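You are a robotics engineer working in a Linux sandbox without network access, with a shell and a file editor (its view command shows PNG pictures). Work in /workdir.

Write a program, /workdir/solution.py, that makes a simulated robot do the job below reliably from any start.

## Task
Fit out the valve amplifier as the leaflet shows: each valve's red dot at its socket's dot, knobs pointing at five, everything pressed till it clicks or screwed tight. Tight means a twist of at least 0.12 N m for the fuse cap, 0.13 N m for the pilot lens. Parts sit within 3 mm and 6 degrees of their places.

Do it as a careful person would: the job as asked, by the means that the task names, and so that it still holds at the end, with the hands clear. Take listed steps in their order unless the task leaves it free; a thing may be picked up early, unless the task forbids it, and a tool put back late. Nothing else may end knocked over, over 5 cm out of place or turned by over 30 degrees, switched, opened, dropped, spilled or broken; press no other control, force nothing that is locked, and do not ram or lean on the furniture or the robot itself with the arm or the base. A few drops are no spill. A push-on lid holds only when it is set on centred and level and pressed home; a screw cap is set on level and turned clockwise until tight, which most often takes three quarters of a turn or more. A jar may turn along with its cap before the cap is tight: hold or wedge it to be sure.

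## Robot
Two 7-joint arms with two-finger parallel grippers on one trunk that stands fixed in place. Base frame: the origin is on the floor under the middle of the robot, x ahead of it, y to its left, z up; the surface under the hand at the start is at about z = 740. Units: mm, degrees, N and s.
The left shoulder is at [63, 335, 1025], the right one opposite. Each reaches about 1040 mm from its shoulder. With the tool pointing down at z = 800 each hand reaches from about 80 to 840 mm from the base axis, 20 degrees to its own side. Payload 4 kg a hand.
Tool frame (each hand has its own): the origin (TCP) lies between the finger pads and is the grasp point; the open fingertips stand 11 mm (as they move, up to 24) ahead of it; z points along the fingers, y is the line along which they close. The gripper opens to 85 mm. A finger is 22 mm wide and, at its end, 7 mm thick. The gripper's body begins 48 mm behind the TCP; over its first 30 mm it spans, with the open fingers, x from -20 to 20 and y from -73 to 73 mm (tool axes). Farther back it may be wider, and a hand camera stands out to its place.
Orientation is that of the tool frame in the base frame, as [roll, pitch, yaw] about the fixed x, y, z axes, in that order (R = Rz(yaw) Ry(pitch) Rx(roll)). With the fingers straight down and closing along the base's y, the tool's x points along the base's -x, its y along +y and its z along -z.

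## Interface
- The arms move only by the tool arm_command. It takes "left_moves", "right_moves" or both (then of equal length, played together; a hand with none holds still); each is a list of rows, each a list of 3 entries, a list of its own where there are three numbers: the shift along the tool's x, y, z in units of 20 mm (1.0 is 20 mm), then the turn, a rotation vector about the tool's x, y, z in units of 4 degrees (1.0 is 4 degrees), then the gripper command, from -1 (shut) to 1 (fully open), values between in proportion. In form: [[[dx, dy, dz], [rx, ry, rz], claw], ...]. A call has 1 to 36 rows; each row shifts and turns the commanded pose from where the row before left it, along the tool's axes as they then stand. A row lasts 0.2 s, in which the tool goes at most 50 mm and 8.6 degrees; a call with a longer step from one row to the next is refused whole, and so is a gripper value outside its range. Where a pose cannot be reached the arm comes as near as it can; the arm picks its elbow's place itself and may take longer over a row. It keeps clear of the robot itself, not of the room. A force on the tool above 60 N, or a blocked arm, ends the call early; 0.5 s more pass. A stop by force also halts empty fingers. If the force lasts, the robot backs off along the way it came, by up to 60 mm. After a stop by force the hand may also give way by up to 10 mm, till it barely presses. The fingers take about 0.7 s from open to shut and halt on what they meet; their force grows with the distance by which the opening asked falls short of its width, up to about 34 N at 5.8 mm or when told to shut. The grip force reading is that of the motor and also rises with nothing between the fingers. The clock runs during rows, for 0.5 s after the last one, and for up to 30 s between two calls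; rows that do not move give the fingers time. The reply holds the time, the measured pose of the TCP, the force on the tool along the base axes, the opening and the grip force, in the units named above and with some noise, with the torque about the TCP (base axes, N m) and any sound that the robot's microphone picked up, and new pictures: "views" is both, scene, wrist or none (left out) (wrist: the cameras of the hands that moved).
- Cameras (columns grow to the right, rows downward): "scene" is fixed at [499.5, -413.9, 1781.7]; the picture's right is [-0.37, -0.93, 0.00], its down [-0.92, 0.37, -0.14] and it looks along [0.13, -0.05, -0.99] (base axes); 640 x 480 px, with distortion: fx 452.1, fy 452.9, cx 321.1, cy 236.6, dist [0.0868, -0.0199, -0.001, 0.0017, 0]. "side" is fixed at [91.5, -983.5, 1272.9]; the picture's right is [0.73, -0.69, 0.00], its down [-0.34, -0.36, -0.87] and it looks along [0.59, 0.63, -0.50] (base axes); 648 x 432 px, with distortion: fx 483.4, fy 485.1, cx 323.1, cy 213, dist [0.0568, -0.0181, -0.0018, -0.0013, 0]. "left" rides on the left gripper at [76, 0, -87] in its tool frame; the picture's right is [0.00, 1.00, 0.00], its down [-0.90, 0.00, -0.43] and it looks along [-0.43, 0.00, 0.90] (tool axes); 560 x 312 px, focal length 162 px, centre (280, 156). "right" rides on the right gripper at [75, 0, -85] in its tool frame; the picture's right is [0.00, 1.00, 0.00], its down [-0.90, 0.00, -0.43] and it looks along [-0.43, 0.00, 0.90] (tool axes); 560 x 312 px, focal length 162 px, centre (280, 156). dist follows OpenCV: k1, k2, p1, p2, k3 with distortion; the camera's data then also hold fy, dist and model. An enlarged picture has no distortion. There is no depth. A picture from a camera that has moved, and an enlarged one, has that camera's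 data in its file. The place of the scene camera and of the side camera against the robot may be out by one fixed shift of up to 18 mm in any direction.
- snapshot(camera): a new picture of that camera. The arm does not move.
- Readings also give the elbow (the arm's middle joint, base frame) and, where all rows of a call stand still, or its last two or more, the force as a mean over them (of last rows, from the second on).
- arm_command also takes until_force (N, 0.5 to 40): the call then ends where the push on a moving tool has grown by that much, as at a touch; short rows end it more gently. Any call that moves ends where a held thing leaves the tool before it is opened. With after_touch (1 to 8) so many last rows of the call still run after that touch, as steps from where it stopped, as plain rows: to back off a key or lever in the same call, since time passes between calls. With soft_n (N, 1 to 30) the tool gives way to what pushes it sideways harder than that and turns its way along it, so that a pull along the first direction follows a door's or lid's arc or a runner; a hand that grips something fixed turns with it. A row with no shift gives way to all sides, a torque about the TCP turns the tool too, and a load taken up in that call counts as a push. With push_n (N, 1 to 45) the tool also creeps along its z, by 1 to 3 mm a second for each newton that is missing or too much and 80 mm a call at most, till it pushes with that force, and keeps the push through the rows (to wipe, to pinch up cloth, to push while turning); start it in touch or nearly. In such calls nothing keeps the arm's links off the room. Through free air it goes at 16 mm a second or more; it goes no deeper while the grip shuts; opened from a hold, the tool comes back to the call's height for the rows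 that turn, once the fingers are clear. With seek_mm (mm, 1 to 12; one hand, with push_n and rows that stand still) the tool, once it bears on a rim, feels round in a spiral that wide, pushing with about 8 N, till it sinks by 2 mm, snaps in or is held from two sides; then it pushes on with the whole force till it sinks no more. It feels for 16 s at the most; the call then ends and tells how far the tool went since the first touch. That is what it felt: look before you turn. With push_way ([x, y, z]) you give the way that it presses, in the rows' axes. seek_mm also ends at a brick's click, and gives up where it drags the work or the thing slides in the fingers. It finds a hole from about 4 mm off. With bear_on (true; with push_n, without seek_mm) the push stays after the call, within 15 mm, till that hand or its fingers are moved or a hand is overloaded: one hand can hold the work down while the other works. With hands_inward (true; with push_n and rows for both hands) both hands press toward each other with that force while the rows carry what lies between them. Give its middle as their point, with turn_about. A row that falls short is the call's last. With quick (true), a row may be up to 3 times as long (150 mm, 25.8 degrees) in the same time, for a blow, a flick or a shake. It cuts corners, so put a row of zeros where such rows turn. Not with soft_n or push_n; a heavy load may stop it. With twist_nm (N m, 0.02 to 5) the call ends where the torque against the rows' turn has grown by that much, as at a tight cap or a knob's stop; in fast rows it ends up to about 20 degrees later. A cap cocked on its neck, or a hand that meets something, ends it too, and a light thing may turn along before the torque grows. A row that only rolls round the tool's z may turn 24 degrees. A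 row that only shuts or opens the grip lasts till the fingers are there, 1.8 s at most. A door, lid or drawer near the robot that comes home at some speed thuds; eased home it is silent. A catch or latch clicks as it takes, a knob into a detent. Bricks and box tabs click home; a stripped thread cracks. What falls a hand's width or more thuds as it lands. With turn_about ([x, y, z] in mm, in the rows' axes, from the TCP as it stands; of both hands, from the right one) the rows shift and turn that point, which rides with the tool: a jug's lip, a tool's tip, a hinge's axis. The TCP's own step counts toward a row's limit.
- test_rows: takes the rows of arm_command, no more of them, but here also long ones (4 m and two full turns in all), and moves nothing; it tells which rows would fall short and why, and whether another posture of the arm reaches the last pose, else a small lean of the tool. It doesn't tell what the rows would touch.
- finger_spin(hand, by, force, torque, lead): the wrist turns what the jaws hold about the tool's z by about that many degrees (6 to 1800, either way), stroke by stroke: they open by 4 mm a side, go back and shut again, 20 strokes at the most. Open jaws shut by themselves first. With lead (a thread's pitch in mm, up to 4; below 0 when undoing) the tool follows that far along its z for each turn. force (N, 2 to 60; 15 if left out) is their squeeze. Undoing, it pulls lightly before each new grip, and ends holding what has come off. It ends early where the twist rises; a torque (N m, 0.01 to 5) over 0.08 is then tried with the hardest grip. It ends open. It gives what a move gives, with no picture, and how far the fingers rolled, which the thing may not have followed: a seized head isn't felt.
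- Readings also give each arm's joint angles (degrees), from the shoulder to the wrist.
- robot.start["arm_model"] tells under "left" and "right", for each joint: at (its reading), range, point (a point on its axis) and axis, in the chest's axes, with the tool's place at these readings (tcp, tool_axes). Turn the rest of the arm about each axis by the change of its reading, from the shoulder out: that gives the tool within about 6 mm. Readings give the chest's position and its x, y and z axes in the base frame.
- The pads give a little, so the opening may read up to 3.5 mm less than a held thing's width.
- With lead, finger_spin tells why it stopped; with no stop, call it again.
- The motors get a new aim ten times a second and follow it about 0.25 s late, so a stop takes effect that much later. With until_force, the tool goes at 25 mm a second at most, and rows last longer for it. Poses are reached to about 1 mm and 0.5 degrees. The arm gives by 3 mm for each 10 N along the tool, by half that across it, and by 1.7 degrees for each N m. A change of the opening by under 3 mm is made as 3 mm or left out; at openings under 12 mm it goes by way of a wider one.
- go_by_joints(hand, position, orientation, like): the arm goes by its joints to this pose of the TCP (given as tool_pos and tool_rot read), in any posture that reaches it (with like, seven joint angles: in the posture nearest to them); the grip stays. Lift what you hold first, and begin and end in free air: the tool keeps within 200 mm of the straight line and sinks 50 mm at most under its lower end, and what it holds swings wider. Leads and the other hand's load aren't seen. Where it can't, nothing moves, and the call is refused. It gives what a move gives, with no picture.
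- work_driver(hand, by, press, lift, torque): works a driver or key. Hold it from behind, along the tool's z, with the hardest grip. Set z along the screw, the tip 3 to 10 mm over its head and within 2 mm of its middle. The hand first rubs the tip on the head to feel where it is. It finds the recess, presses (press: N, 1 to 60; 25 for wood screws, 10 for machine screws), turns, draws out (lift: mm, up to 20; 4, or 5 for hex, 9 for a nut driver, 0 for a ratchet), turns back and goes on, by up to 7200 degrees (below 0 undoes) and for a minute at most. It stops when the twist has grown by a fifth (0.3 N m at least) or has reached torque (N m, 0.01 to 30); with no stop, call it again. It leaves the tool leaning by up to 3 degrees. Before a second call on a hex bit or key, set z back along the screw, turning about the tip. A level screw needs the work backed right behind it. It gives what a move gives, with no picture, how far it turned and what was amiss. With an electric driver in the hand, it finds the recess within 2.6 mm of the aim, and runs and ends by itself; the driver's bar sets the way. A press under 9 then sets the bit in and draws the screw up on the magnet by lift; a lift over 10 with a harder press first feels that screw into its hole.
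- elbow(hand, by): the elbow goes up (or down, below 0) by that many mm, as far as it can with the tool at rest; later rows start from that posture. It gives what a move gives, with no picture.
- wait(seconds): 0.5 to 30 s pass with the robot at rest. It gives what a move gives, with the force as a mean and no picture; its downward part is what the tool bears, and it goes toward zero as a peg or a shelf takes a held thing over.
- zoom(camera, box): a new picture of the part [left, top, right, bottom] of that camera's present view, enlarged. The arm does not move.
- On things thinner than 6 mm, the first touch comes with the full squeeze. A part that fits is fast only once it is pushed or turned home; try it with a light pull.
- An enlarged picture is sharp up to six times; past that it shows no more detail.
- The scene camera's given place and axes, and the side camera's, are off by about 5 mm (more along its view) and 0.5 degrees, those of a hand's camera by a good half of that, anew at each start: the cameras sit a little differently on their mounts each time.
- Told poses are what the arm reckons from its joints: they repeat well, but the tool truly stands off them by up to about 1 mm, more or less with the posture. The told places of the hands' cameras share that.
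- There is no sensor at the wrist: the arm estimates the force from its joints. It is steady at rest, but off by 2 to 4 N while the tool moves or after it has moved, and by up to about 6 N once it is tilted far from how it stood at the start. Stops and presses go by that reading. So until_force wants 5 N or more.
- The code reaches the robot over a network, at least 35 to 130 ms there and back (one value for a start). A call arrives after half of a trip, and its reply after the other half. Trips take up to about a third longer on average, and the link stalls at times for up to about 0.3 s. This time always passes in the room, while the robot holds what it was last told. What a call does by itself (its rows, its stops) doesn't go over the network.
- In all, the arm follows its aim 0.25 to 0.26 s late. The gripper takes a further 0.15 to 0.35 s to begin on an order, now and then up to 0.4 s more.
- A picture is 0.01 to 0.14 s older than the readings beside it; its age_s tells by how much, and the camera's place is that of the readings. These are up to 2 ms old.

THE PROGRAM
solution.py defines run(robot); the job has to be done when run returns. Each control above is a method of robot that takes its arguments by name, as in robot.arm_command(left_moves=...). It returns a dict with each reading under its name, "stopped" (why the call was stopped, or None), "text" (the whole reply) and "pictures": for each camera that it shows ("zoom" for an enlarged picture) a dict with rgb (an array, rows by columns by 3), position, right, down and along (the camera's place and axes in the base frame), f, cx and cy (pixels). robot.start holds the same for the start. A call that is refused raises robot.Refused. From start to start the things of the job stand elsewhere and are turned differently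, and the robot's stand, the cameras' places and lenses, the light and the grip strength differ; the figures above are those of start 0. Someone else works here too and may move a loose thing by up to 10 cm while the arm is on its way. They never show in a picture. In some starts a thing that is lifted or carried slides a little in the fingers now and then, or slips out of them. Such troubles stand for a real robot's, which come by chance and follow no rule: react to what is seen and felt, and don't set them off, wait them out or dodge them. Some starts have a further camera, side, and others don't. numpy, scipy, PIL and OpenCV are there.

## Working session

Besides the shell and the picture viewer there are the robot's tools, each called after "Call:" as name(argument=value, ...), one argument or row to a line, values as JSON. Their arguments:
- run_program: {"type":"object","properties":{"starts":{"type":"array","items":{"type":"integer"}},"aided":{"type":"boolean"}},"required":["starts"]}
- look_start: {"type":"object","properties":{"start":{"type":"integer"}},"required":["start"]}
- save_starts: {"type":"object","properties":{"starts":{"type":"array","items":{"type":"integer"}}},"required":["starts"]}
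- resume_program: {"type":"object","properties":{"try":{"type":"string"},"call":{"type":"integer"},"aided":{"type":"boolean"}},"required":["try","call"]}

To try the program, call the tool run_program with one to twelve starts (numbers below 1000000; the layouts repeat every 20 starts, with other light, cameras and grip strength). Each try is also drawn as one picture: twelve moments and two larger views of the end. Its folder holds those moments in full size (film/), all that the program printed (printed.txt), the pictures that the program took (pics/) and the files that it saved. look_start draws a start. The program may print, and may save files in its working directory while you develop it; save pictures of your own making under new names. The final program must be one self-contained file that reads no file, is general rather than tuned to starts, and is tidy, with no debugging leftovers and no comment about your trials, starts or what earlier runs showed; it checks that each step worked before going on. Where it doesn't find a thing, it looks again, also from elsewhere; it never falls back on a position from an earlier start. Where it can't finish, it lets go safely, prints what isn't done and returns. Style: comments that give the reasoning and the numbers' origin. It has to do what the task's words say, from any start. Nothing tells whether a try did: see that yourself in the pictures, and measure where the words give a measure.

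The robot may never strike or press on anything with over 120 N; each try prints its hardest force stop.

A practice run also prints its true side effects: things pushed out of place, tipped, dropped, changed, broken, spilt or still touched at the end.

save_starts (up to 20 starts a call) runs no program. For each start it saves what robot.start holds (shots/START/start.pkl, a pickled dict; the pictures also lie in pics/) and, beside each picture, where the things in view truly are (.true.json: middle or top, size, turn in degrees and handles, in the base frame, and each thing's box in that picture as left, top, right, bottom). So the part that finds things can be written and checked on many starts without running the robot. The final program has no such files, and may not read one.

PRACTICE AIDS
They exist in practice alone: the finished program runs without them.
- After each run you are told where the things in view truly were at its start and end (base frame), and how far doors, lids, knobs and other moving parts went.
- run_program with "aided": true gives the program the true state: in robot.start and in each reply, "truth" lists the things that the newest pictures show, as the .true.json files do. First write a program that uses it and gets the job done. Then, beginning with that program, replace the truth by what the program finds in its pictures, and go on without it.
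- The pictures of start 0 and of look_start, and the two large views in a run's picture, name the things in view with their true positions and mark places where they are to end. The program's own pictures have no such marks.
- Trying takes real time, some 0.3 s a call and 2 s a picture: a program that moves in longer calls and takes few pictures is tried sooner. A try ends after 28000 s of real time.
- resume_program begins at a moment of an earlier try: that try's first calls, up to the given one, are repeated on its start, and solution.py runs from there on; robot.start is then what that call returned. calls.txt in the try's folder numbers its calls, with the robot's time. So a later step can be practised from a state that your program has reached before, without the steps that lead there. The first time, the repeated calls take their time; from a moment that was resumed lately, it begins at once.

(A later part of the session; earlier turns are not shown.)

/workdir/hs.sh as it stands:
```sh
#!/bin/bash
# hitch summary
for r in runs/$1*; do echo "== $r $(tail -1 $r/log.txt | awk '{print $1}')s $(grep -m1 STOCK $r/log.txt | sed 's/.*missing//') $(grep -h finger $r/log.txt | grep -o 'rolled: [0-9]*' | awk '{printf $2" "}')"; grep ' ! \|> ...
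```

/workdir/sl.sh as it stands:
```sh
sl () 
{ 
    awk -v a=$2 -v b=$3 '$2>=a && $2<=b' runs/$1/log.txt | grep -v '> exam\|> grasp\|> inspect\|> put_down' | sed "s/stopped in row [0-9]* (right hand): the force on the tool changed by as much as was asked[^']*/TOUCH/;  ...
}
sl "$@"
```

Call:
run_program(
  starts=[308,309,310,311,312,313,314,315,317,318,321,327],
)

```text
start 308: the program ran to its end; ended at 2313 s after 903 calls; force stops 0; side effects: none; picture: runs/072_start308/film.png
truly, at the start (base frame, mm): pilot bulb middle [622.0, -683.0, 752.0], turned 72.0 degrees; guard rail middle [779.0, -192.0, 814.0], turned -7.0 degrees; guard rail middle [827.0, -198.0, 814.0], turned -7.0 degrees; rectifier valve middle [671.0, -72.0, 756.0], turned 90.0 degrees; power valve middle [668.0, -127.0, 756.0], turned 121.0 degrees; power valve middle [499.0, -121.0, 756.0], turned -82.0 degrees; preamp valve middle [705.0, -245.0, 782.0], turned -120.0 degrees; shield can middle [430.0, -299.0, 754.0], turned -86.0 degrees; preamp valve middle [645.0, -287.0, 750.0], turned 81.0 degrees; shield can middle [535.0, -343.0, 754.0], turned -120.0 degrees; preamp valve middle [540.0, -210.0, 750.0], turned 3.0 degrees; shield can middle [573.0, -634.0, 754.0], turned 142.0 degrees; pointer knob middle [531.0, -421.0, 750.0], turned 148.0 degrees; pointer knob middle [582.0, -507.0, 750.0], turned -127.0 degrees; pointer knob middle [515.0, -560.0, 750.0], turned -169.0 degrees; fuse cap middle [788.0, -865.0, 750.0], turned -83.0 degrees
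truly, at the end (base frame, mm): pilot bulb middle [678.0, -389.0, 806.0], turned 57.0 degrees; guard rail middle [741.0, -657.0, 844.0], turned -90.0 degrees; guard rail middle [740.0, -322.0, 844.0], turned -90.0 degrees; rectifier valve middle [795.0, -443.0, 838.0], turned -90.0 degrees; power valve middle [795.0, -494.0, 845.0], turned -90.0 degrees; power valve middle [795.0, -545.0, 845.0], turned -89.0 degrees; preamp valve middle [735.0, -469.0, 823.0], turned -91.0 degrees; shield can middle [734.0, -470.0, 826.0], turned 31.0 degrees; preamp valve middle [734.0, -574.0, 823.0], turned -90.0 degrees; shield can middle [734.0, -522.0, 826.0], turned 17.0 degrees; preamp valve middle [734.0, -522.0, 823.0], turned -89.0 degrees; shield can middle [734.0, -574.0, 826.0], turned 123.0 degrees; pointer knob middle [677.0, -590.0, 808.0], turned -90.0 degrees; pointer knob middle [677.0, -460.0, 808.0], turned -90.0 degrees; pointer knob middle [677.0, -525.0, 808.0], turned -89.0 degrees; fuse cap middle [728.0, -390.0, 807.0], turned -139.0 degrees

start 309: the program ran to its end; ended at 2316 s after 964 calls; force stops 0; side effects: none; picture: runs/072_start309/film.png
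truly, at the start (base frame, mm): pilot bulb middle [526.0, -681.0, 752.0], turned 94.0 degrees; guard rail middle [788.0, -200.0, 814.0], turned 3.0 degrees; guard rail middle [836.0, -197.0, 814.0], turned 3.0 degrees; rectifier valve middle [688.0, -116.0, 756.0], turned 58.0 degrees; power valve middle [645.0, -189.0, 798.0], turned -130.0 degrees; power valve middle [431.0, -231.0, 756.0], turned 131.0 degrees; preamp valve middle [717.0, -291.0, 750.0], turned -92.0 degrees; shield can middle [536.0, -462.0, 754.0], turned 17.0 degrees; preamp valve middle [652.0, -292.0, 750.0], turned -108.0 degrees; shield can middle [447.0, -457.0, 754.0], turned 82.0 degrees; preamp valve middle [527.0, -304.0, 750.0], turned -7.0 degrees; shield can middle [591.0, -392.0, 754.0], turned 43.0 degrees; pointer knob middle [481.0, -593.0, 750.0], turned -31.0 degrees; pointer knob middle [539.0, -609.0, 750.0], turned -177.0 degrees; pointer knob middle [555.0, -545.0, 750.0], turned 39.0 degrees; fuse cap middle [605.0, -468.0, 750.0], turned 105.0 degrees
truly, at the end (base frame, mm): pilot bulb middle [678.0, -390.0, 806.0], turned 124.0 degrees; guard rail middle [739.0, -657.0, 844.0], turned -90.0 degrees; guard rail middle [740.0, -323.0, 844.0], turned -90.0 degrees; rectifier valve middle [795.0, -443.0, 838.0], turned -90.0 degrees; power valve middle [795.0, -545.0, 845.0], turned -90.0 degrees; power valve middle [795.0, -494.0, 845.0], turned -91.0 degrees; preamp valve middle [734.0, -574.0, 823.0], turned -90.0 degrees; shield can middle [734.0, -470.0, 826.0], turned -73.0 degrees; preamp valve middle [734.0, -522.0, 823.0], turned -90.0 degrees; shield can middle [734.0, -522.0, 826.0], turned 167.0 degrees; preamp valve middle [734.0, -470.0, 823.0],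 turned -90.0 degrees; shield can middle [734.0, -574.0, 826.0], turned -46.0 degrees; pointer knob middle [677.0, -525.0, 808.0], turned -92.0 degrees; pointer knob middle [677.0, -460.0, 808.0], turned -89.0 degrees; pointer knob middle [677.0, -590.0, 808.0], turned -92.0 degrees; fuse cap middle [728.0, -390.0, 807.0], turned 111.0 degrees

start 310: the program ran to its end; ended at 1540 s after 645 calls; force stops 0; side effects: none; picture: runs/072_start310/film.png
truly, at the start (base frame, mm): pilot bulb middle [794.0, -811.0, 752.0], turned 144.0 degrees; guard rail middle [782.0, -196.0, 814.0], turned -6.0 degrees; guard rail middle [830.0, -201.0, 814.0], turned -6.0 degrees; rectifier valve middle [705.0, -189.0, 791.0], turned -65.0 degrees; power valve middle [667.0, -113.0, 756.0], turned 100.0 degrees; power valve middle [475.0, -199.0, 756.0], turned -22.0 degrees; preamp valve middle [705.0, -245.0, 782.0], turned -120.0 degrees; shield can middle [507.0, -299.0, 754.0], turned -144.0 degrees; preamp valve middle [645.0, -245.0, 782.0], turned -45.0 degrees; shield can middle [599.0, -320.0, 754.0], turned -45.0 degrees; preamp valve middle [471.0, -263.0, 750.0], turned -56.0 degrees; shield can middle [594.0, -394.0, 754.0], turned -2.0 degrees; pointer knob middle [478.0, -410.0, 750.0], turned 132.0 degrees; pointer knob middle [514.0, -484.0, 750.0], turned 156.0 degrees; pointer knob middle [429.0, -541.0, 750.0], turned -121.0 degrees; fuse cap middle [487.0, -582.0, 750.0], turned 157.0 degrees
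truly, at the end (base frame, mm): pilot bulb middle [678.0, -389.0, 806.0], turned -156.0 degrees; guard rail middle [741.0, -657.0, 844.0], turned -90.0 degrees; guard rail middle [741.0, -323.0, 844.0], turned -90.0 degrees; rectifier valve middle [795.0, -443.0, 838.0], turned -90.0 degrees; power valve middle [795.0, -494.0, 845.0], turned -90.0 degrees; power valve middle [795.0, -545.0, 845.0], turned -89.0 degrees; preamp valve middle [734.0, -522.0, 823.0], turned -90.0 degrees; shield can middle [734.0, -522.0, 826.0], turned -76.0 degrees; preamp valve middle [734.0, -470.0, 823.0], turned -90.0 degrees; shield can middle [734.0, -574.0, 826.0], turned 150.0 degrees; preamp valve middle [734.0, -574.0, 823.0], turned -90.0 degrees; shield can middle [734.0, -470.0, 826.0], turned -73.0 degrees; pointer knob middle [677.0, -590.0, 808.0], turned -89.0 degrees; pointer knob middle [677.0, -525.0, 808.0], turned -90.0 degrees; pointer knob middle [677.0, -460.0, 808.0], turned -90.0 degrees; fuse cap middle [728.0, -390.0, 807.0], turned -169.0 degrees

start 311: the program ran to its end; ended at 1775 s after 723 calls; force stops 0; side effects: none; picture: runs/072_start311/film.png
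truly, at the start (base frame, mm): glass fuse middle [675.0, -734.0, 760.0], turned -83.0 degrees; pilot bulb middle [613.0, -609.0, 752.0], turned -99.0 degrees; guard rail middle [781.0, -177.0, 814.0], turned -13.0 degrees; guard rail middle [828.0, -187.0, 814.0], turned -13.0 degrees; rectifier valve middle [661.0, -170.0, 791.0], turned -76.0 degrees; power valve middle [603.0, -158.0, 798.0], turned -141.0 degrees; power valve middle [544.0, -146.0, 798.0], turned -41.0 degrees; preamp valve middle [705.0, -231.0, 750.0], turned -15.0 degrees; shield can middle [566.0, -322.0, 754.0], turned 131.0 degrees; preamp valve middle [592.0, -213.0, 782.0], turned -56.0 degrees; shield can middle [446.0, -594.0, 754.0], turned 109.0 degrees; preamp valve middle [494.0, -158.0, 750.0], turned -27.0 degrees; shield can middle [457.0, -346.0, 754.0], turned 155.0 degrees; pointer knob middle [450.0, -482.0, 750.0], turned 73.0 degrees; pointer knob middle [531.0, -592.0, 750.0], turned 44.0 degrees; pointer knob middle [577.0, -730.0, 750.0], turned -104.0 degrees
truly, at the end (base frame, mm): glass fuse middle [728.0, -390.0, 798.0], turned -81.0 degrees; pilot bulb middle [678.0, -390.0, 806.0], turned -99.0 degrees; guard rail middle [739.0, -657.0, 844.0], turned -90.0 degrees; guard rail middle [739.0, -324.0, 844.0], turned -90.0 degrees; rectifier valve middle [795.0, -443.0, 838.0], turned -90.0 degrees; power valve middle [795.0, -545.0, 845.0], turned -90.0 degrees; power valve middle [795.0, -494.0, 845.0], turned -92.0 degrees; preamp valve middle [734.0, -522.0, 823.0], turned -90.0 degrees; shield can middle [734.0, -470.0, 826.0], turned -73.0 degrees; preamp valve middle [734.0, -470.0, 823.0], turned -91.0 degrees; shield can middle [734.0, -574.0,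 826.0], turned -90.0 degrees; preamp valve middle [734.0, -574.0, 823.0], turned -90.0 degrees; shield can middle [734.0, -522.0, 826.0], turned 29.0 degrees; pointer knob middle [677.0, -525.0, 808.0], turned -90.0 degrees; pointer knob middle [677.0, -590.0, 808.0], turned -90.0 degrees; pointer knob middle [677.0, -460.0, 808.0], turned -90.0 degrees

start 312: the program ran to its end; ended at 1943 s after 786 calls; force stops 0; side effects: none; picture: runs/072_start312/film.png
truly, at the start (base frame, mm): pilot bulb middle [451.0, -473.0, 752.0], turned 17.0 degrees; guard rail middle [756.0, -219.0, 814.0], turned 22.0 degrees; guard rail middle [800.0, -201.0, 814.0], turned 22.0 degrees; rectifier valve middle [641.0, -134.0, 759.0], turned 71.0 degrees; power valve middle [590.0, -184.0, 798.0], turned -146.0 degrees; power valve middle [533.0, -168.0, 798.0], turned -46.0 degrees; preamp valve middle [679.0, -249.0, 750.0], turned -20.0 degrees; shield can middle [578.0, -366.0, 754.0], turned -159.0 degrees; preamp valve middle [575.0, -238.0, 782.0], turned -61.0 degrees; shield can middle [512.0, -486.0, 754.0], turned 20.0 degrees; preamp valve middle [459.0, -211.0, 750.0], turned 142.0 degrees; shield can middle [496.0, -394.0, 754.0], turned -142.0 degrees; pointer knob middle [592.0, -520.0, 750.0], turned -127.0 degrees; pointer knob middle [572.0, -627.0, 750.0], turned 19.0 degrees; pointer knob middle [455.0, -617.0, 750.0], turned 155.0 degrees; fuse cap middle [844.0, -747.0, 750.0], turned -116.0 degrees
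truly, at the end (base frame, mm): pilot bulb middle [678.0, -390.0, 806.0], turned 32.0 degrees; guard rail middle [741.0, -657.0, 844.0], turned 90.0 degrees; guard rail middle [741.0, -323.0, 844.0], turned 90.0 degrees; rectifier valve middle [795.0, -443.0, 838.0], turned -91.0 degrees; power valve middle [795.0, -545.0, 845.0], turned -90.0 degrees; power valve middle [795.0, -494.0, 845.0], turned -90.0 degrees; preamp valve middle [734.0, -574.0, 823.0], turned -89.0 degrees; shield can middle [734.0, -574.0, 826.0], turned -46.0 degrees; preamp valve middle [734.0, -470.0, 823.0], turned -90.0 degrees; shield can middle [734.0, -470.0, 826.0], turned 61.0 degrees; preamp valve middle [734.0, -522.0, 823.0], turned -90.0 degrees; shield can middle [734.0, -522.0, 826.0], turned 46.0 degrees; pointer knob middle [677.0, -460.0, 808.0], turned -88.0 degrees; pointer knob middle [677.0, -590.0, 808.0], turned -90.0 degrees; pointer knob middle [677.0, -525.0, 808.0], turned -90.0 degrees; fuse cap middle [728.0, -390.0, 807.0], turned -12.0 degrees

start 313: the program ran to its end; ended at 1823 s after 767 calls; force stops 0; side effects: none; picture: runs/072_start313/film.png
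truly, at the start (base frame, mm): glass fuse middle [543.0, -708.0, 760.0], turned -72.0 degrees; pilot bulb middle [475.0, -762.0, 752.0], turned 37.0 degrees; guard rail middle [792.0, -222.0, 814.0], turned 0.0 degrees; guard rail middle [840.0, -223.0, 814.0], turned 0.0 degrees; rectifier valve middle [688.0, -109.0, 756.0], turned -174.0 degrees; power valve middle [657.0, -93.0, 756.0], turned 174.0 degrees; power valve middle [539.0, -112.0, 756.0], turned -142.0 degrees; preamp valve middle [749.0, -243.0, 750.0], turned -12.0 degrees; shield can middle [457.0, -182.0, 754.0], turned -81.0 degrees; preamp valve middle [645.0, -245.0, 782.0], turned -45.0 degrees; shield can middle [469.0, -403.0, 754.0], turned -169.0 degrees; preamp valve middle [521.0, -258.0, 750.0], turned 152.0 degrees; shield can middle [574.0, -315.0, 754.0], turned -60.0 degrees; pointer knob middle [579.0, -383.0, 750.0], turned 66.0 degrees; pointer knob middle [544.0, -546.0, 750.0], turned 146.0 degrees; pointer knob middle [473.0, -541.0, 750.0], turned -44.0 degrees
truly, at the end (base frame, mm): glass fuse middle [728.0, -390.0, 798.0], turned -26.0 degrees; pilot bulb middle [678.0, -390.0, 806.0], turned 82.0 degrees; guard rail middle [741.0, -657.0, 844.0], turned -90.0 degrees; guard rail middle [740.0, -323.0, 844.0], turned -90.0 degrees; rectifier valve middle [795.0, -443.0, 838.0], turned -91.0 degrees; power valve middle [795.0, -494.0, 845.0], turned -92.0 degrees; power valve middle [795.0, -545.0, 845.0], turned -90.0 degrees; preamp valve middle [735.0, -574.0, 823.0], turned -90.0 degrees; shield can middle [734.0, -470.0, 826.0], turned 41.0 degrees; preamp valve middle [734.0, -470.0, 823.0], turned -91.0 degrees; shield can middle [734.0, -574.0, 826.0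], turned -47.0 degrees; preamp valve middle [734.0, -522.0, 823.0], turned -90.0 degrees; shield can middle [734.0, -522.0, 826.0], turned 62.0 degrees; pointer knob middle [677.0, -590.0, 808.0], turned -92.0 degrees; pointer knob middle [677.0, -525.0, 808.0], turned -90.0 degrees; pointer knob middle [677.0, -460.0, 808.0], turned -90.0 degrees

start 314: the program ran to its end; ended at 1736 s after 736 calls; force stops 0; side effects: none; picture: runs/072_start314/film.png
truly, at the start (base frame, mm): glass fuse middle [608.0, -703.0, 760.0], turned -89.0 degrees; pilot bulb middle [720.0, -804.0, 752.0], turned -178.0 degrees; guard rail middle [793.0, -168.0, 814.0], turned -7.0 degrees; guard rail middle [840.0, -173.0, 814.0], turned -7.0 degrees; rectifier valve middle [705.0, -189.0, 791.0], turned -65.0 degrees; power valve middle [661.0, -115.0, 756.0], turned -30.0 degrees; power valve middle [503.0, -183.0, 756.0], turned -36.0 degrees; preamp valve middle [705.0, -245.0, 782.0], turned -120.0 degrees; shield can middle [540.0, -306.0, 754.0], turned -47.0 degrees; preamp valve middle [645.0, -245.0, 782.0], turned -45.0 degrees; shield can middle [480.0, -377.0, 754.0], turned -8.0 degrees; preamp valve middle [597.0, -289.0, 750.0], turned -98.0 degrees; shield can middle [591.0, -426.0, 754.0], turned 75.0 degrees; pointer knob middle [602.0, -561.0, 750.0], turned -154.0 degrees; pointer knob middle [467.0, -564.0, 750.0], turned -32.0 degrees; pointer knob middle [575.0, -618.0, 750.0], turned -157.0 degrees
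truly, at the end (base frame, mm): glass fuse middle [728.0, -390.0, 798.0], turned -60.0 degrees; pilot bulb middle [678.0, -389.0, 806.0], turned -148.0 degrees; guard rail middle [740.0, -657.0, 844.0], turned -90.0 degrees; guard rail middle [740.0, -322.0, 844.0], turned -90.0 degrees; rectifier valve middle [795.0, -443.0, 838.0], turned -90.0 degrees; power valve middle [795.0, -494.0, 845.0], turned -92.0 degrees; power valve middle [795.0, -545.0, 845.0], turned -90.0 degrees; preamp valve middle [734.0, -522.0, 823.0], turned -90.0 degrees; shield can middle [734.0, -522.0, 826.0], turned -89.0 degrees; preamp valve middle [734.0, -470.0, 823.0], turned -90.0 degrees; shield can middle [734.0, -470.0, 826.0], turned -73.0 degrees; preamp valve middle [734.0, -574.0, 823.0], turned -90.0 degrees; shield can middle [734.0, -574.0, 826.0], turned -179.0 degrees; pointer knob middle [677.0, -590.0, 808.0], turned -90.0 degrees; pointer knob middle [677.0, -525.0, 808.0], turned -90.0 degrees; pointer knob middle [677.0, -460.0, 808.0], turned -91.0 degrees

start 315: the program ran to its end; ended at 1894 s after 796 calls; force stops 0; side effects: none; picture: runs/072_start315/film.png
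truly, at the start (base frame, mm): pilot bulb middle [564.0, -792.0, 752.0], turned 118.0 degrees; guard rail middle [796.0, -223.0, 814.0], turned 2.0 degrees; guard rail middle [844.0, -221.0, 814.0], turned 2.0 degrees; rectifier valve middle [722.0, -147.0, 791.0], turned -67.0 degrees; power valve middle [662.0, -145.0, 798.0], turned -132.0 degrees; power valve middle [476.0, -177.0, 756.0], turned 26.0 degrees; preamp valve middle [720.0, -203.0, 782.0], turned -122.0 degrees; shield can middle [428.0, -313.0, 754.0], turned -51.0 degrees; preamp valve middle [629.0, -295.0, 750.0], turned -78.0 degrees; shield can middle [478.0, -591.0, 754.0], turned -157.0 degrees; preamp valve middle [531.0, -336.0, 750.0], turned 108.0 degrees; shield can middle [592.0, -572.0, 754.0], turned -82.0 degrees; pointer knob middle [446.0, -465.0, 750.0], turned 128.0 degrees; pointer knob middle [554.0, -638.0, 750.0], turned -10.0 degrees; pointer knob middle [562.0, -726.0, 750.0], turned -153.0 degrees; fuse cap middle [635.0, -716.0, 750.0], turned 133.0 degrees
truly, at the end (base frame, mm): pilot bulb middle [678.0, -390.0, 806.0], turned 164.0 degrees; guard rail middle [740.0, -657.0, 844.0], turned -90.0 degrees; guard rail middle [739.0, -324.0, 844.0], turned -90.0 degrees; rectifier valve middle [795.0, -443.0, 838.0], turned -89.0 degrees; power valve middle [795.0, -545.0, 845.0], turned -91.0 degrees; power valve middle [795.0, -494.0, 845.0], turned -90.0 degrees; preamp valve middle [734.0, -470.0, 823.0], turned -90.0 degrees; shield can middle [734.0, -470.0, 826.0], turned -78.0 degrees; preamp valve middle [734.0, -574.0, 823.0], turned -89.0 degrees; shield can middle [734.0, -522.0, 826.0], turned 14.0 degrees; preamp valve middle [734.0, -522.0, 823.0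], turned -90.0 degrees; shield can middle [734.0, -574.0, 826.0], turned -98.0 degrees; pointer knob middle [677.0, -590.0, 808.0], turned -90.0 degrees; pointer knob middle [677.0, -525.0, 808.0], turned -90.0 degrees; pointer knob middle [677.0, -460.0, 808.0], turned -89.0 degrees; fuse cap middle [728.0, -390.0, 807.0], turned 154.0 degrees

start 317: the program ran to its end; ended at 1573 s after 667 calls; force stops 0; side effects: none; picture: runs/072_start317/film.png
truly, at the start (base frame, mm): glass fuse middle [618.0, -713.0, 760.0], turned -108.0 degrees; pilot bulb middle [469.0, -666.0, 752.0], turned -127.0 degrees; guard rail middle [798.0, -203.0, 814.0], turned 14.0 degrees; guard rail middle [845.0, -192.0, 814.0], turned 14.0 degrees; rectifier valve middle [721.0, -141.0, 783.0], turned -121.0 degrees; power valve middle [646.0, -124.0, 756.0], turned -111.0 degrees; power valve middle [422.0, -264.0, 756.0], turned 7.0 degrees; preamp valve middle [712.0, -259.0, 782.0], turned -121.0 degrees; shield can middle [529.0, -469.0, 754.0], turned -23.0 degrees; preamp valve middle [652.0, -259.0, 782.0], turned -46.0 degrees; shield can middle [502.0, -394.0, 754.0], turned 21.0 degrees; preamp valve middle [592.0, -258.0, 782.0], turned -76.0 degrees; shield can middle [573.0, -345.0, 754.0], turned -83.0 degrees; pointer knob middle [561.0, -531.0, 750.0], turned 176.0 degrees; pointer knob middle [571.0, -599.0, 750.0], turned 100.0 degrees; pointer knob middle [462.0, -514.0, 750.0], turned 12.0 degrees
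truly, at the end (base frame, mm): glass fuse middle [729.0, -390.0, 798.0], turned -78.0 degrees; pilot bulb middle [678.0, -389.0, 806.0], turned -76.0 degrees; guard rail middle [740.0, -657.0, 844.0], turned 90.0 degrees; guard rail middle [741.0, -323.0, 844.0], turned 90.0 degrees; rectifier valve middle [795.0, -443.0, 838.0], turned -90.0 degrees; power valve middle [795.0, -494.0, 845.0], turned -90.0 degrees; power valve middle [795.0, -545.0, 846.0], turned -90.0 degrees; preamp valve middle [734.0, -574.0, 823.0], turned -90.0 degrees; shield can middle [734.0, -522.0, 826.0], turned 122.0 degrees; preamp valve middle [734.0, -470.0, 823.0], turned -90.0 degrees; shield can middle [734.0, -470.0, 826.0], turned 61.0 degrees; preamp valve middle [734.0, -522.0, 823.0], turned -90.0 degrees; shield can middle [734.0, -574.0, 826.0], turned 135.0 degrees; pointer knob middle [677.0, -460.0, 808.0], turned -90.0 degrees; pointer knob middle [677.0, -590.0, 808.0], turned -90.0 degrees; pointer knob middle [677.0, -525.0, 808.0], turned -90.0 degrees

start 318: the program ran to its end; ended at 2133 s after 879 calls; force stops 0; side effects: none; picture: runs/072_start318/film.png
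truly, at the start (base frame, mm): glass fuse middle [739.0, -792.0, 760.0], turned -116.0 degrees; pilot bulb middle [607.0, -469.0, 752.0], turned -131.0 degrees; guard rail middle [791.0, -210.0, 814.0], turned 0.0 degrees; guard rail middle [839.0, -210.0, 814.0], turned 0.0 degrees; rectifier valve middle [730.0, -140.0, 756.0], turned -99.0 degrees; power valve middle [636.0, -86.0, 756.0], turned -14.0 degrees; power valve middle [567.0, -109.0, 756.0], turned -33.0 degrees; preamp valve middle [705.0, -245.0, 782.0], turned -120.0 degrees; shield can middle [562.0, -411.0, 754.0], turned -18.0 degrees; preamp valve middle [645.0, -245.0, 782.0], turned -45.0 degrees; shield can middle [505.0, -526.0, 754.0], turned -99.0 degrees; preamp valve middle [497.0, -203.0, 750.0], turned 152.0 degrees; shield can middle [463.0, -416.0, 754.0], turned 39.0 degrees; pointer knob middle [559.0, -530.0, 750.0], turned 43.0 degrees; pointer knob middle [594.0, -587.0, 750.0], turned 100.0 degrees; pointer knob middle [572.0, -727.0, 750.0], turned -32.0 degrees
truly, at the end (base frame, mm): pilot bulb middle [678.0, -390.0, 806.0], turned -116.0 degrees; guard rail middle [740.0, -657.0, 844.0], turned -90.0 degrees; guard rail middle [740.0, -324.0, 844.0], turned -90.0 degrees; rectifier valve middle [795.0, -443.0, 838.0], turned -91.0 degrees; power valve middle [795.0, -494.0, 845.0], turned -91.0 degrees; power valve middle [795.0, -545.0, 845.0], turned -91.0 degrees; preamp valve middle [734.0, -522.0, 823.0], turned -90.0 degrees; shield can middle [734.0, -522.0, 826.0], turned -104.0 degrees; preamp valve middle [734.0, -470.0, 823.0], turned -90.0 degrees; shield can middle [734.0, -470.0, 826.0], turned -77.0 degrees; preamp valve middle [734.0, -574.0,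 823.0], turned -90.0 degrees; shield can middle [734.0, -574.0, 826.0], turned -32.0 degrees; pointer knob middle [677.0, -590.0, 808.0], turned -90.0 degrees; pointer knob middle [677.0, -525.0, 808.0], turned -90.0 degrees; pointer knob middle [677.0, -460.0, 808.0], turned -90.0 degrees; fuse cap middle [728.0, -390.0, 807.0], turned -67.0 degrees

start 321: the program ran to its end; ended at 2185 s after 904 calls; force stops 0; side effects: none; picture: runs/072_start321/film.png
truly, at the start (base frame, mm): glass fuse middle [605.0, -702.0, 760.0], turned -100.0 degrees; pilot bulb middle [651.0, -697.0, 752.0], turned -67.0 degrees; guard rail middle [774.0, -175.0, 814.0], turned -16.0 degrees; guard rail middle [820.0, -189.0, 814.0], turned -16.0 degrees; rectifier valve middle [638.0, -114.0, 756.0], turned 64.0 degrees; power valve middle [610.0, -180.0, 798.0], turned -133.0 degrees; power valve middle [552.0, -131.0, 756.0], turned -87.0 degrees; preamp valve middle [709.0, -248.0, 750.0], turned -176.0 degrees; shield can middle [494.0, -375.0, 754.0], turned 112.0 degrees; preamp valve middle [608.0, -236.0, 782.0], turned -48.0 degrees; shield can middle [578.0, -353.0, 754.0], turned -51.0 degrees; preamp valve middle [495.0, -206.0, 750.0], turned 176.0 degrees; shield can middle [475.0, -612.0, 754.0], turned 8.0 degrees; pointer knob middle [569.0, -486.0, 750.0], turned -54.0 degrees; pointer knob middle [512.0, -533.0, 750.0], turned 108.0 degrees; pointer knob middle [599.0, -549.0, 750.0], turned 174.0 degrees
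truly, at the end (base frame, mm): glass fuse middle [728.0, -390.0, 798.0], turned -70.0 degrees; pilot bulb middle [678.0, -391.0, 806.0], turned 23.0 degrees; guard rail middle [740.0, -657.0, 844.0], turned -90.0 degrees; guard rail middle [740.0, -324.0, 844.0], turned -90.0 degrees; rectifier valve middle [795.0, -443.0, 838.0], turned -90.0 degrees; power valve middle [795.0, -545.0, 845.0], turned -89.0 degrees; power valve middle [795.0, -494.0, 845.0], turned -90.0 degrees; preamp valve middle [735.0, -574.0, 823.0], turned -89.0 degrees; shield can middle [734.0, -522.0, 826.0], turned 31.0 degrees; preamp valve middle [734.0, -470.0, 823.0], turned -90.0 degrees; shield can middle [734.0, -574.0, 826.0], turned -76.0 degrees; preamp valve middle [734.0, -522.0, 823.0], turned -90.0 degrees; shield can middle [734.0, -470.0, 826.0], turned -150.0 degrees; pointer knob middle [677.0, -460.0, 808.0], turned -90.0 degrees; pointer knob middle [677.0, -590.0, 808.0], turned -90.0 degrees; pointer knob middle [677.0, -525.0, 808.0], turned -90.0 degrees

start 327: the program ran to its end; ended at 1766 s after 724 calls; force stops 0; side effects: none; picture: runs/072_start327/film.png
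truly, at the start (base frame, mm): pilot bulb middle [721.0, -790.0, 752.0], turned 146.0 degrees; guard rail middle [788.0, -178.0, 814.0], turned 7.0 degrees; guard rail middle [836.0, -172.0, 814.0], turned 7.0 degrees; rectifier valve middle [705.0, -189.0, 791.0], turned -65.0 degrees; power valve middle [659.0, -125.0, 756.0], turned -51.0 degrees; power valve middle [528.0, -120.0, 756.0], turned 77.0 degrees; preamp valve middle [714.0, -297.0, 750.0], turned -85.0 degrees; shield can middle [578.0, -396.0, 754.0], turned -102.0 degrees; preamp valve middle [645.0, -245.0, 782.0], turned -45.0 degrees; shield can middle [376.0, -248.0, 754.0], turned 74.0 degrees; preamp valve middle [593.0, -321.0, 750.0], turned -110.0 degrees; shield can middle [493.0, -336.0, 754.0], turned -48.0 degrees; pointer knob middle [487.0, -476.0, 750.0], turned 22.0 degrees; pointer knob middle [576.0, -626.0, 750.0], turned 57.0 degrees; pointer knob middle [492.0, -534.0, 750.0], turned -139.0 degrees; fuse cap middle [612.0, -502.0, 750.0], turned 149.0 degrees
truly, at the end (base frame, mm): pilot bulb middle [678.0, -389.0, 806.0], turned 152.0 degrees; guard rail middle [741.0, -657.0, 844.0], turned -90.0 degrees; guard rail middle [741.0, -322.0, 844.0], turned -90.0 degrees; rectifier valve middle [795.0, -443.0, 838.0], turned -90.0 degrees; power valve middle [795.0, -494.0, 845.0], turned -89.0 degrees; power valve middle [795.0, -545.0, 845.0], turned -90.0 degrees; preamp valve middle [734.0, -574.0, 823.0], turned -89.0 degrees; shield can middle [734.0, -574.0, 826.0], turned -76.0 degrees; preamp valve middle [734.0, -470.0, 823.0], turned -90.0 degrees; shield can middle [734.0, -470.0, 826.0], turned 58.0 degrees; preamp valve middle [734.0, -522.0, 823.0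], turned -90.0 degrees; shield can middle [734.0, -522.0, 826.0], turned 35.0 degrees; pointer knob middle [677.0, -525.0, 808.0], turned -90.0 degrees; pointer knob middle [677.0, -590.0, 808.0], turned -90.0 degrees; pointer knob middle [677.0, -460.0, 808.0], turned -90.0 degrees; fuse cap middle [728.0, -390.0, 807.0], turned 165.0 degrees
```

```bash
cd /workdir; ./hs.sh 072; cat runs/072*/printed.txt | head; ls runs/072_start308 | head -30
```

```text
== runs/072_start308 1789s  {} 692 711 
250 ! put_down the power did not stay where it was put
250 ! restage the power did not stay where it was put
418 > nudge preamp [644.2 -284.9 751.1] L166
== runs/072_start309 1867s  {} 682 672 
203 ! install the power touches too early, so it has slid in the fingers
250 arm_co {} [448.3 -437.3 858.7] F [1.1 -1.2 2.8] w 0.0 [stopped in row 14 (right hand):
250 ! put_down stopped in row 14 (right hand): the held thing left the tool; the commanded
250 ! restage stopped in row 14 (right hand): the held thing left the tool; the commanded 
250 > recover stopped in row 14 (right hand): the held thing left the tool; the commanded 
404 > nudge preamp [717.1 -290.1 751.2] L-178
424 > nudge preamp [589.9 -307.6 751.2] L-23
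478 > nudge preamp [593.4 -284.5 751.2] L166
615 ! grasp the shield can is no longer where it was
== runs/072_start310 1295s  {} 682 711 
== runs/072_start311 1492s  {} 721 682 
288 > nudge preamp [493. -158.9 751.3] L60
== runs/072_start312 1641s  {} 692 682 
166 ! put_down the rectifier did not stay where it was put
166 ! restage the rectifier did not stay where it was put
== runs/072_start313 1517s  {} 692 683 
131 > nudge rectifier [687.6 -109.2 756.5] L88
342 > nudge preamp [749.6 -242.9 750.9] L-100
442 ! grasp the shield can is no longer where it was
== runs/072_start314 1617s  {'shield can': 1} 692 862 
238 arm_co {} [620.9 -234.1 865.5] F [-1.6 0.3 1.1] w 0.0 [stopped in row 7 (right hand): 
238 ! put_down stopped in row 7 (right hand): the held thing left the tool; the commanded 
238 ! restage stopped in row 7 (right hand): the held thing left the tool; the commanded p
238 > recover stopped in row 7 (right hand): the held thing left the tool; the commanded p
== runs/072_start315 1543s  {} 682 682 0 2 
249 arm_co {} [515.3 -348.2 820.6] F [2.7 0.3 -2.6] w 0.0 [stopped in row 3 (right hand): 
249 ! put_down stopped in row 3 (right hand): the held thing left the tool; the commanded 
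249 ! restage stopped in row 3 (right hand): the held thing left the tool; the commanded p
249 > recover stopped in row 3 (right hand): the held thing left the tool; the commanded p
710 ! install the guard rail sticks in its stand
== runs/072_start317 1339s  {} 692 682 
338 ! grasp the shield can is no longer where it was
== runs/072_start318 1750s  {} 682 682 
130 > nudge rectifier [728.2 -139.8 756.3] L-17
295 ! put_down the power did not stay where it was put
295 ! restage the power did not stay where it was put
478 ! grasp the shield can is no longer where it was
544 ! grasp the shield can is no longer where it was
566 ! grasp the shield can is no longer where it was
== runs/072_start321 1822s  {} 682 682 
315 > nudge preamp [708. -248.4 750.3] L-90
396 ! install the preamp does not click home
409 ! put_down the preamp did not stay where it was put
== runs/072_start327 1413s  {} 692 682 
calls.txt
ck_135.pkl
ck_177.pkl
ck_223.pkl
ck_267.pkl
ck_335.pkl
ck_351.pkl
ck_418.pkl
ck_437.pkl
ck_500.pkl
ck_552.pkl
ck_603.pkl
ck_641.pkl
ck_662.pkl
ck_680.pkl
ck_756.pkl
ck_799.pkl
ck_815.pkl
ck_833.pkl
ck_849.pkl
ck_874.pkl
ck_902.pkl
elbow.txt
film
film.png
log.txt
pics
printed.txt
solution.py
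```

```bash
cd /workdir; grep -n finger runs/072_start315/log.txt | cut -c1-300; W=170 ./sl.sh 072_start315 570 735 | head -150
```

```text
263:1300 591       finger {'hand': 'right', 'by': 1260, 'force': 15, 'torque': 0.2, 'lead': 1} [ 677.6 -390.3  836.9] F [0.5 0.4 0.8] w 28.8 ['fingers rolled: 682.0', 'strokes: 6', 'stopped: the twist at the wrist rose to the torque asked for']
278:1365 618       finger {'hand': 'right', 'by': 1260, 'force': 15, 'torque': 0.2, 'lead': 1} [ 728.4 -390.2  840.4] F [-0.1  2.7  0.1] w 0.0 ['fingers rolled: 682.0', 'strokes: 5', 'stopped: the grip shut on nothing']
282:1372 626       finger {'hand': 'right', 'by': 1260, 'force': 15, 'torque': 0.2, 'lead': 1} [ 728.6 -390.1  843.4] F [ 1.6  3.2 -0.3] w 0.0 ['fingers rolled: 0.0', 'strokes: 0', 'stopped: the grip shut on nothing']
286:1384 634       finger {'hand': 'right', 'by': 1260, 'force': 15, 'torque': 0.2, 'lead': 1} [ 726.8 -389.9  837.7] F [0.9 1.4 0.6] w 29.2 ['fingers rolled: 2.0', 'strokes: 2', 'stopped: the twist at the wrist rose to the torque asked for']
572 < examine pilot lens [444.2 -569.9 754.9] yaw-150.0 s1.06
572 > install pilot lens [444.2 -569.9 754.9] yaw-150.0 s1.06 ([0. 0. 35.5], A[120. 0. 0.], 19, 39.00) pilot lens [676.9 -390.5 811.4] yaw0.1
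577 {until_force: 8} [444.1 -570.2 775.4] F [0.2 2.7 1.] w 38.9 []
580 {until_force: 8} [676.9 -390.7 857.9] F [1.3 3.4 -1.2] w 18.9 []
581 {until_force: 6.0} [677.5 -390.1 833.7] F [1.5 2.1 0.7] w 18.9 [TOUCH]
586 < inspect pilot lens [677.4 -390.3 811.4] yaw0.1
590 {until_force: 8} [677.3 -390.2 838.1] F [-0.8 2.8 0.6] w 38.9 []
591 finger {hand: right, by: 1260, force: 15, torque: 0.2, lead: 1} [677.6 -390.3 836.9] F [0.5 0.4 0.8] w 28.8 [fingers rolled: 682.0, strokes: 6, stopped: the twist at 
594 < inspect pilot lens [677.3 -390.3 811.4] yaw0.1
594 < install True
594 > fit_part fuse cap [726.9 -390.4 807.3] yaw0.1
594 > install fuse cap [633.9 -716. 750.6] yaw0.0 s1.39 ([0. 0. 34.], A[-45. 0. 0.], 19.50, 39.50) fuse cap [726.9 -390.4 807.3] yaw0.1
600 < examine fuse cap [634.1 -716. 750.6] yaw0.0 s1.38
604 {until_force: 8} [634.1 -716. 773.8] F [0.2 2.2 -1.7] w 39.3 []
607 {until_force: 8} [727.9 -390.7 854.4] F [0.7 2.1 0.1] w 19.9 []
608 {until_force: 6.0} [727.5 -390.2 832.4] F [0.8 1.3 0.3] w 19.9 [TOUCH]
613 < inspect fuse cap [726.9 -390.4 807.3] yaw0.1
617 {until_force: 8} [726.5 -390.8 837.6] F [2.7 1.4 -0.4] w 39.7 []
618 finger {hand: right, by: 1260, force: 15, torque: 0.2, lead: 1} [728.4 -390.2 840.4] F [-0.1 2.7 0.1] w 0.0 [fingers rolled: 682.0, strokes: 5, stopped: the grip shut
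621 < inspect fuse cap [726.9 -390.7 807.3] yaw0.1
625 {until_force: 8} [726.7 -389.7 837.5] F [2.1 4. -0.9] w 39.9 []
626 finger {hand: right, by: 1260, force: 15, torque: 0.2, lead: 1} [728.6 -390.1 843.4] F [1.6 3.2 -0.3] w 0.0 [fingers rolled: 0.0, strokes: 0, stopped: the grip shut o
629 < inspect fuse cap [726.9 -390.6 807.3] yaw0.1
633 {until_force: 8} [726.8 -390.4 836.6] F [0. 3.3 -0.4] w 39.9 []
634 finger {hand: right, by: 1260, force: 15, torque: 0.2, lead: 1} [726.8 -389.9 837.7] F [0.9 1.4 0.6] w 29.2 [fingers rolled: 2.0, strokes: 2, stopped: the twist at th
637 < inspect fuse cap [727. -390.7 807.3] yaw0.1
637 < install True
637 > fit_part knob [674. -460.5 808.5] yaw0.1
637 > install knob [560.3 -723.6 751.] yaw-63.2 s1.69 ([0. 0. 38.8], A[0. 0. 0.], 12, 32.00) knob [674. -460.5 808.5] yaw0.1
643 < examine knob [560.3 -724.1 751.] yaw-62.5 s1.69
647 {until_force: 8} [560. -724.2 779.1] F [-1.5 1. 0.2] w 31.9 []
650 {until_force: 8} [674.3 -460.2 852.5] F [1.5 1.7 1.] w 12.0 []
651 {until_force: 6.0} [673.9 -460. 838.1] F [0.6 2. 2.] w 12.0 [TOUCH]
652 {push_n: 18, soft_n: 2} [673.1 -459.9 836.3] F [-0.4 3.5 16.1] w 12.0 [heard: snap]
658 < inspect knob [674. -460.5 808.5] yaw0.8
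658 < install True
658 > fit_part knob [674. -525.5 808.5] yaw0.1
658 > install knob [552.4 -640.5 751.] yaw79.3 s1.72 ([0. 0. 38.8], A[0. 0. 0.], 12, 32.00) knob [674. -525.5 808.5] yaw0.1
663 {until_force: 8} [552.8 -640.3 779.2] F [2. 0.6 -0.4] w 31.9 []
666 {until_force: 8} [674.7 -525.9 852.5] F [0.7 2.6 1.5] w 12.0 []
667 {until_force: 6.0} [674.8 -525.5 837.6] F [-1.1 2.6 4.7] w 12.0 []
668 {push_n: 18, soft_n: 2} [674.2 -524.9 836.5] F [-0.8 2.9 17.6] w 12.0 [heard: snap]
674 < inspect knob [673.8 -525.5 808.5] yaw-0.3
674 < install True
674 > fit_part knob [674.1 -590.5 808.5] yaw0.1
674 > install knob [447.3 -463.6 751.] yaw-141.8 s1.68 ([0. 0. 38.8], A[0. 0. 0.], 12, 32.00) knob [674.1 -590.5 808.5] yaw0.1
679 {until_force: 8} [447.4 -463.4 778.9] F [0.7 1.6 0.7] w 31.5 []
682 {until_force: 8} [673.9 -589.9 852.] F [0.8 2.1 0.2] w 12.0 []
683 {until_force: 6.0} [674.7 -590.1 836.9] F [0.8 4.1 4.8] w 12.0 []
684 {push_n: 18, soft_n: 2} [675.4 -590. 835.9] F [0.7 3.3 18.4] w 12.0 [heard: snap]
690 < inspect knob [674.2 -590.2 808.5] yaw-0.7
690 < install True
690 > fit_part guard rail [739.1 -657.4 844.4] yaw0.1
692 < examine guard rail [843.6 -222. 814.4] yaw91.8 s1.36
694 < examine guard rail [795.4 -224.6 814.4] yaw91.4 s1.32
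694 > install guard rail [795.4 -224.6 814.4] yaw91.4 s1.32 ([-3. 1.3 145.1], A[0. 18. -8.], 9.50, 29.50) guard rail [739.1 -657.4 844.4] yaw0.1
699 {until_force: 8} [794.2 -227.5 889.3] F [0.8 1.5 -0.5] w 30.0 []
705 {until_force: 6.0} [764.2 -232.3 909.5] F [2.7 2.2 -2.1] w 8.0 [TOUCH]
708 {until_force: 6.0} [763.7 -232.2 910.2] F [2.3 1.3 -1.8] w 8.0 [TOUCH]
710 ! install the guard rail sticks in its stand
710 > recover the guard rail sticks in its stand
710 > look_again (rail stand [819.5 -221.8 750.4] yaw2.1 s1.44, guard rail [843.6 -222. 814.4] yaw91.8 s1.36)
717 < examine guard rail [806.9 -226.7 814.4] yaw91.4 s1.52
717 STOCK missing {guard rail: 1}
719 < examine guard rail [806.8 -226.3 814.4] yaw91.4 s1.50
719 > install guard rail [806.8 -226.3 814.4] yaw91.4 s1.50 ([-3. 1.6 145.], A[0. 18. -10.], 9.50, 29.50) guard rail [739.1 -657.4 844.4] yaw0.1
725 < examine guard rail [806.8 -226.8 814.4] yaw91.3 s1.49
729 {until_force: 8} [805.6 -228.6 889.4] F [0.1 1.3 -0.4] w 30.0 []
735 {until_force: 8} [737.4 -657.4 944.4] F [0.9 3.5 -0.4] w 7.6 []
```

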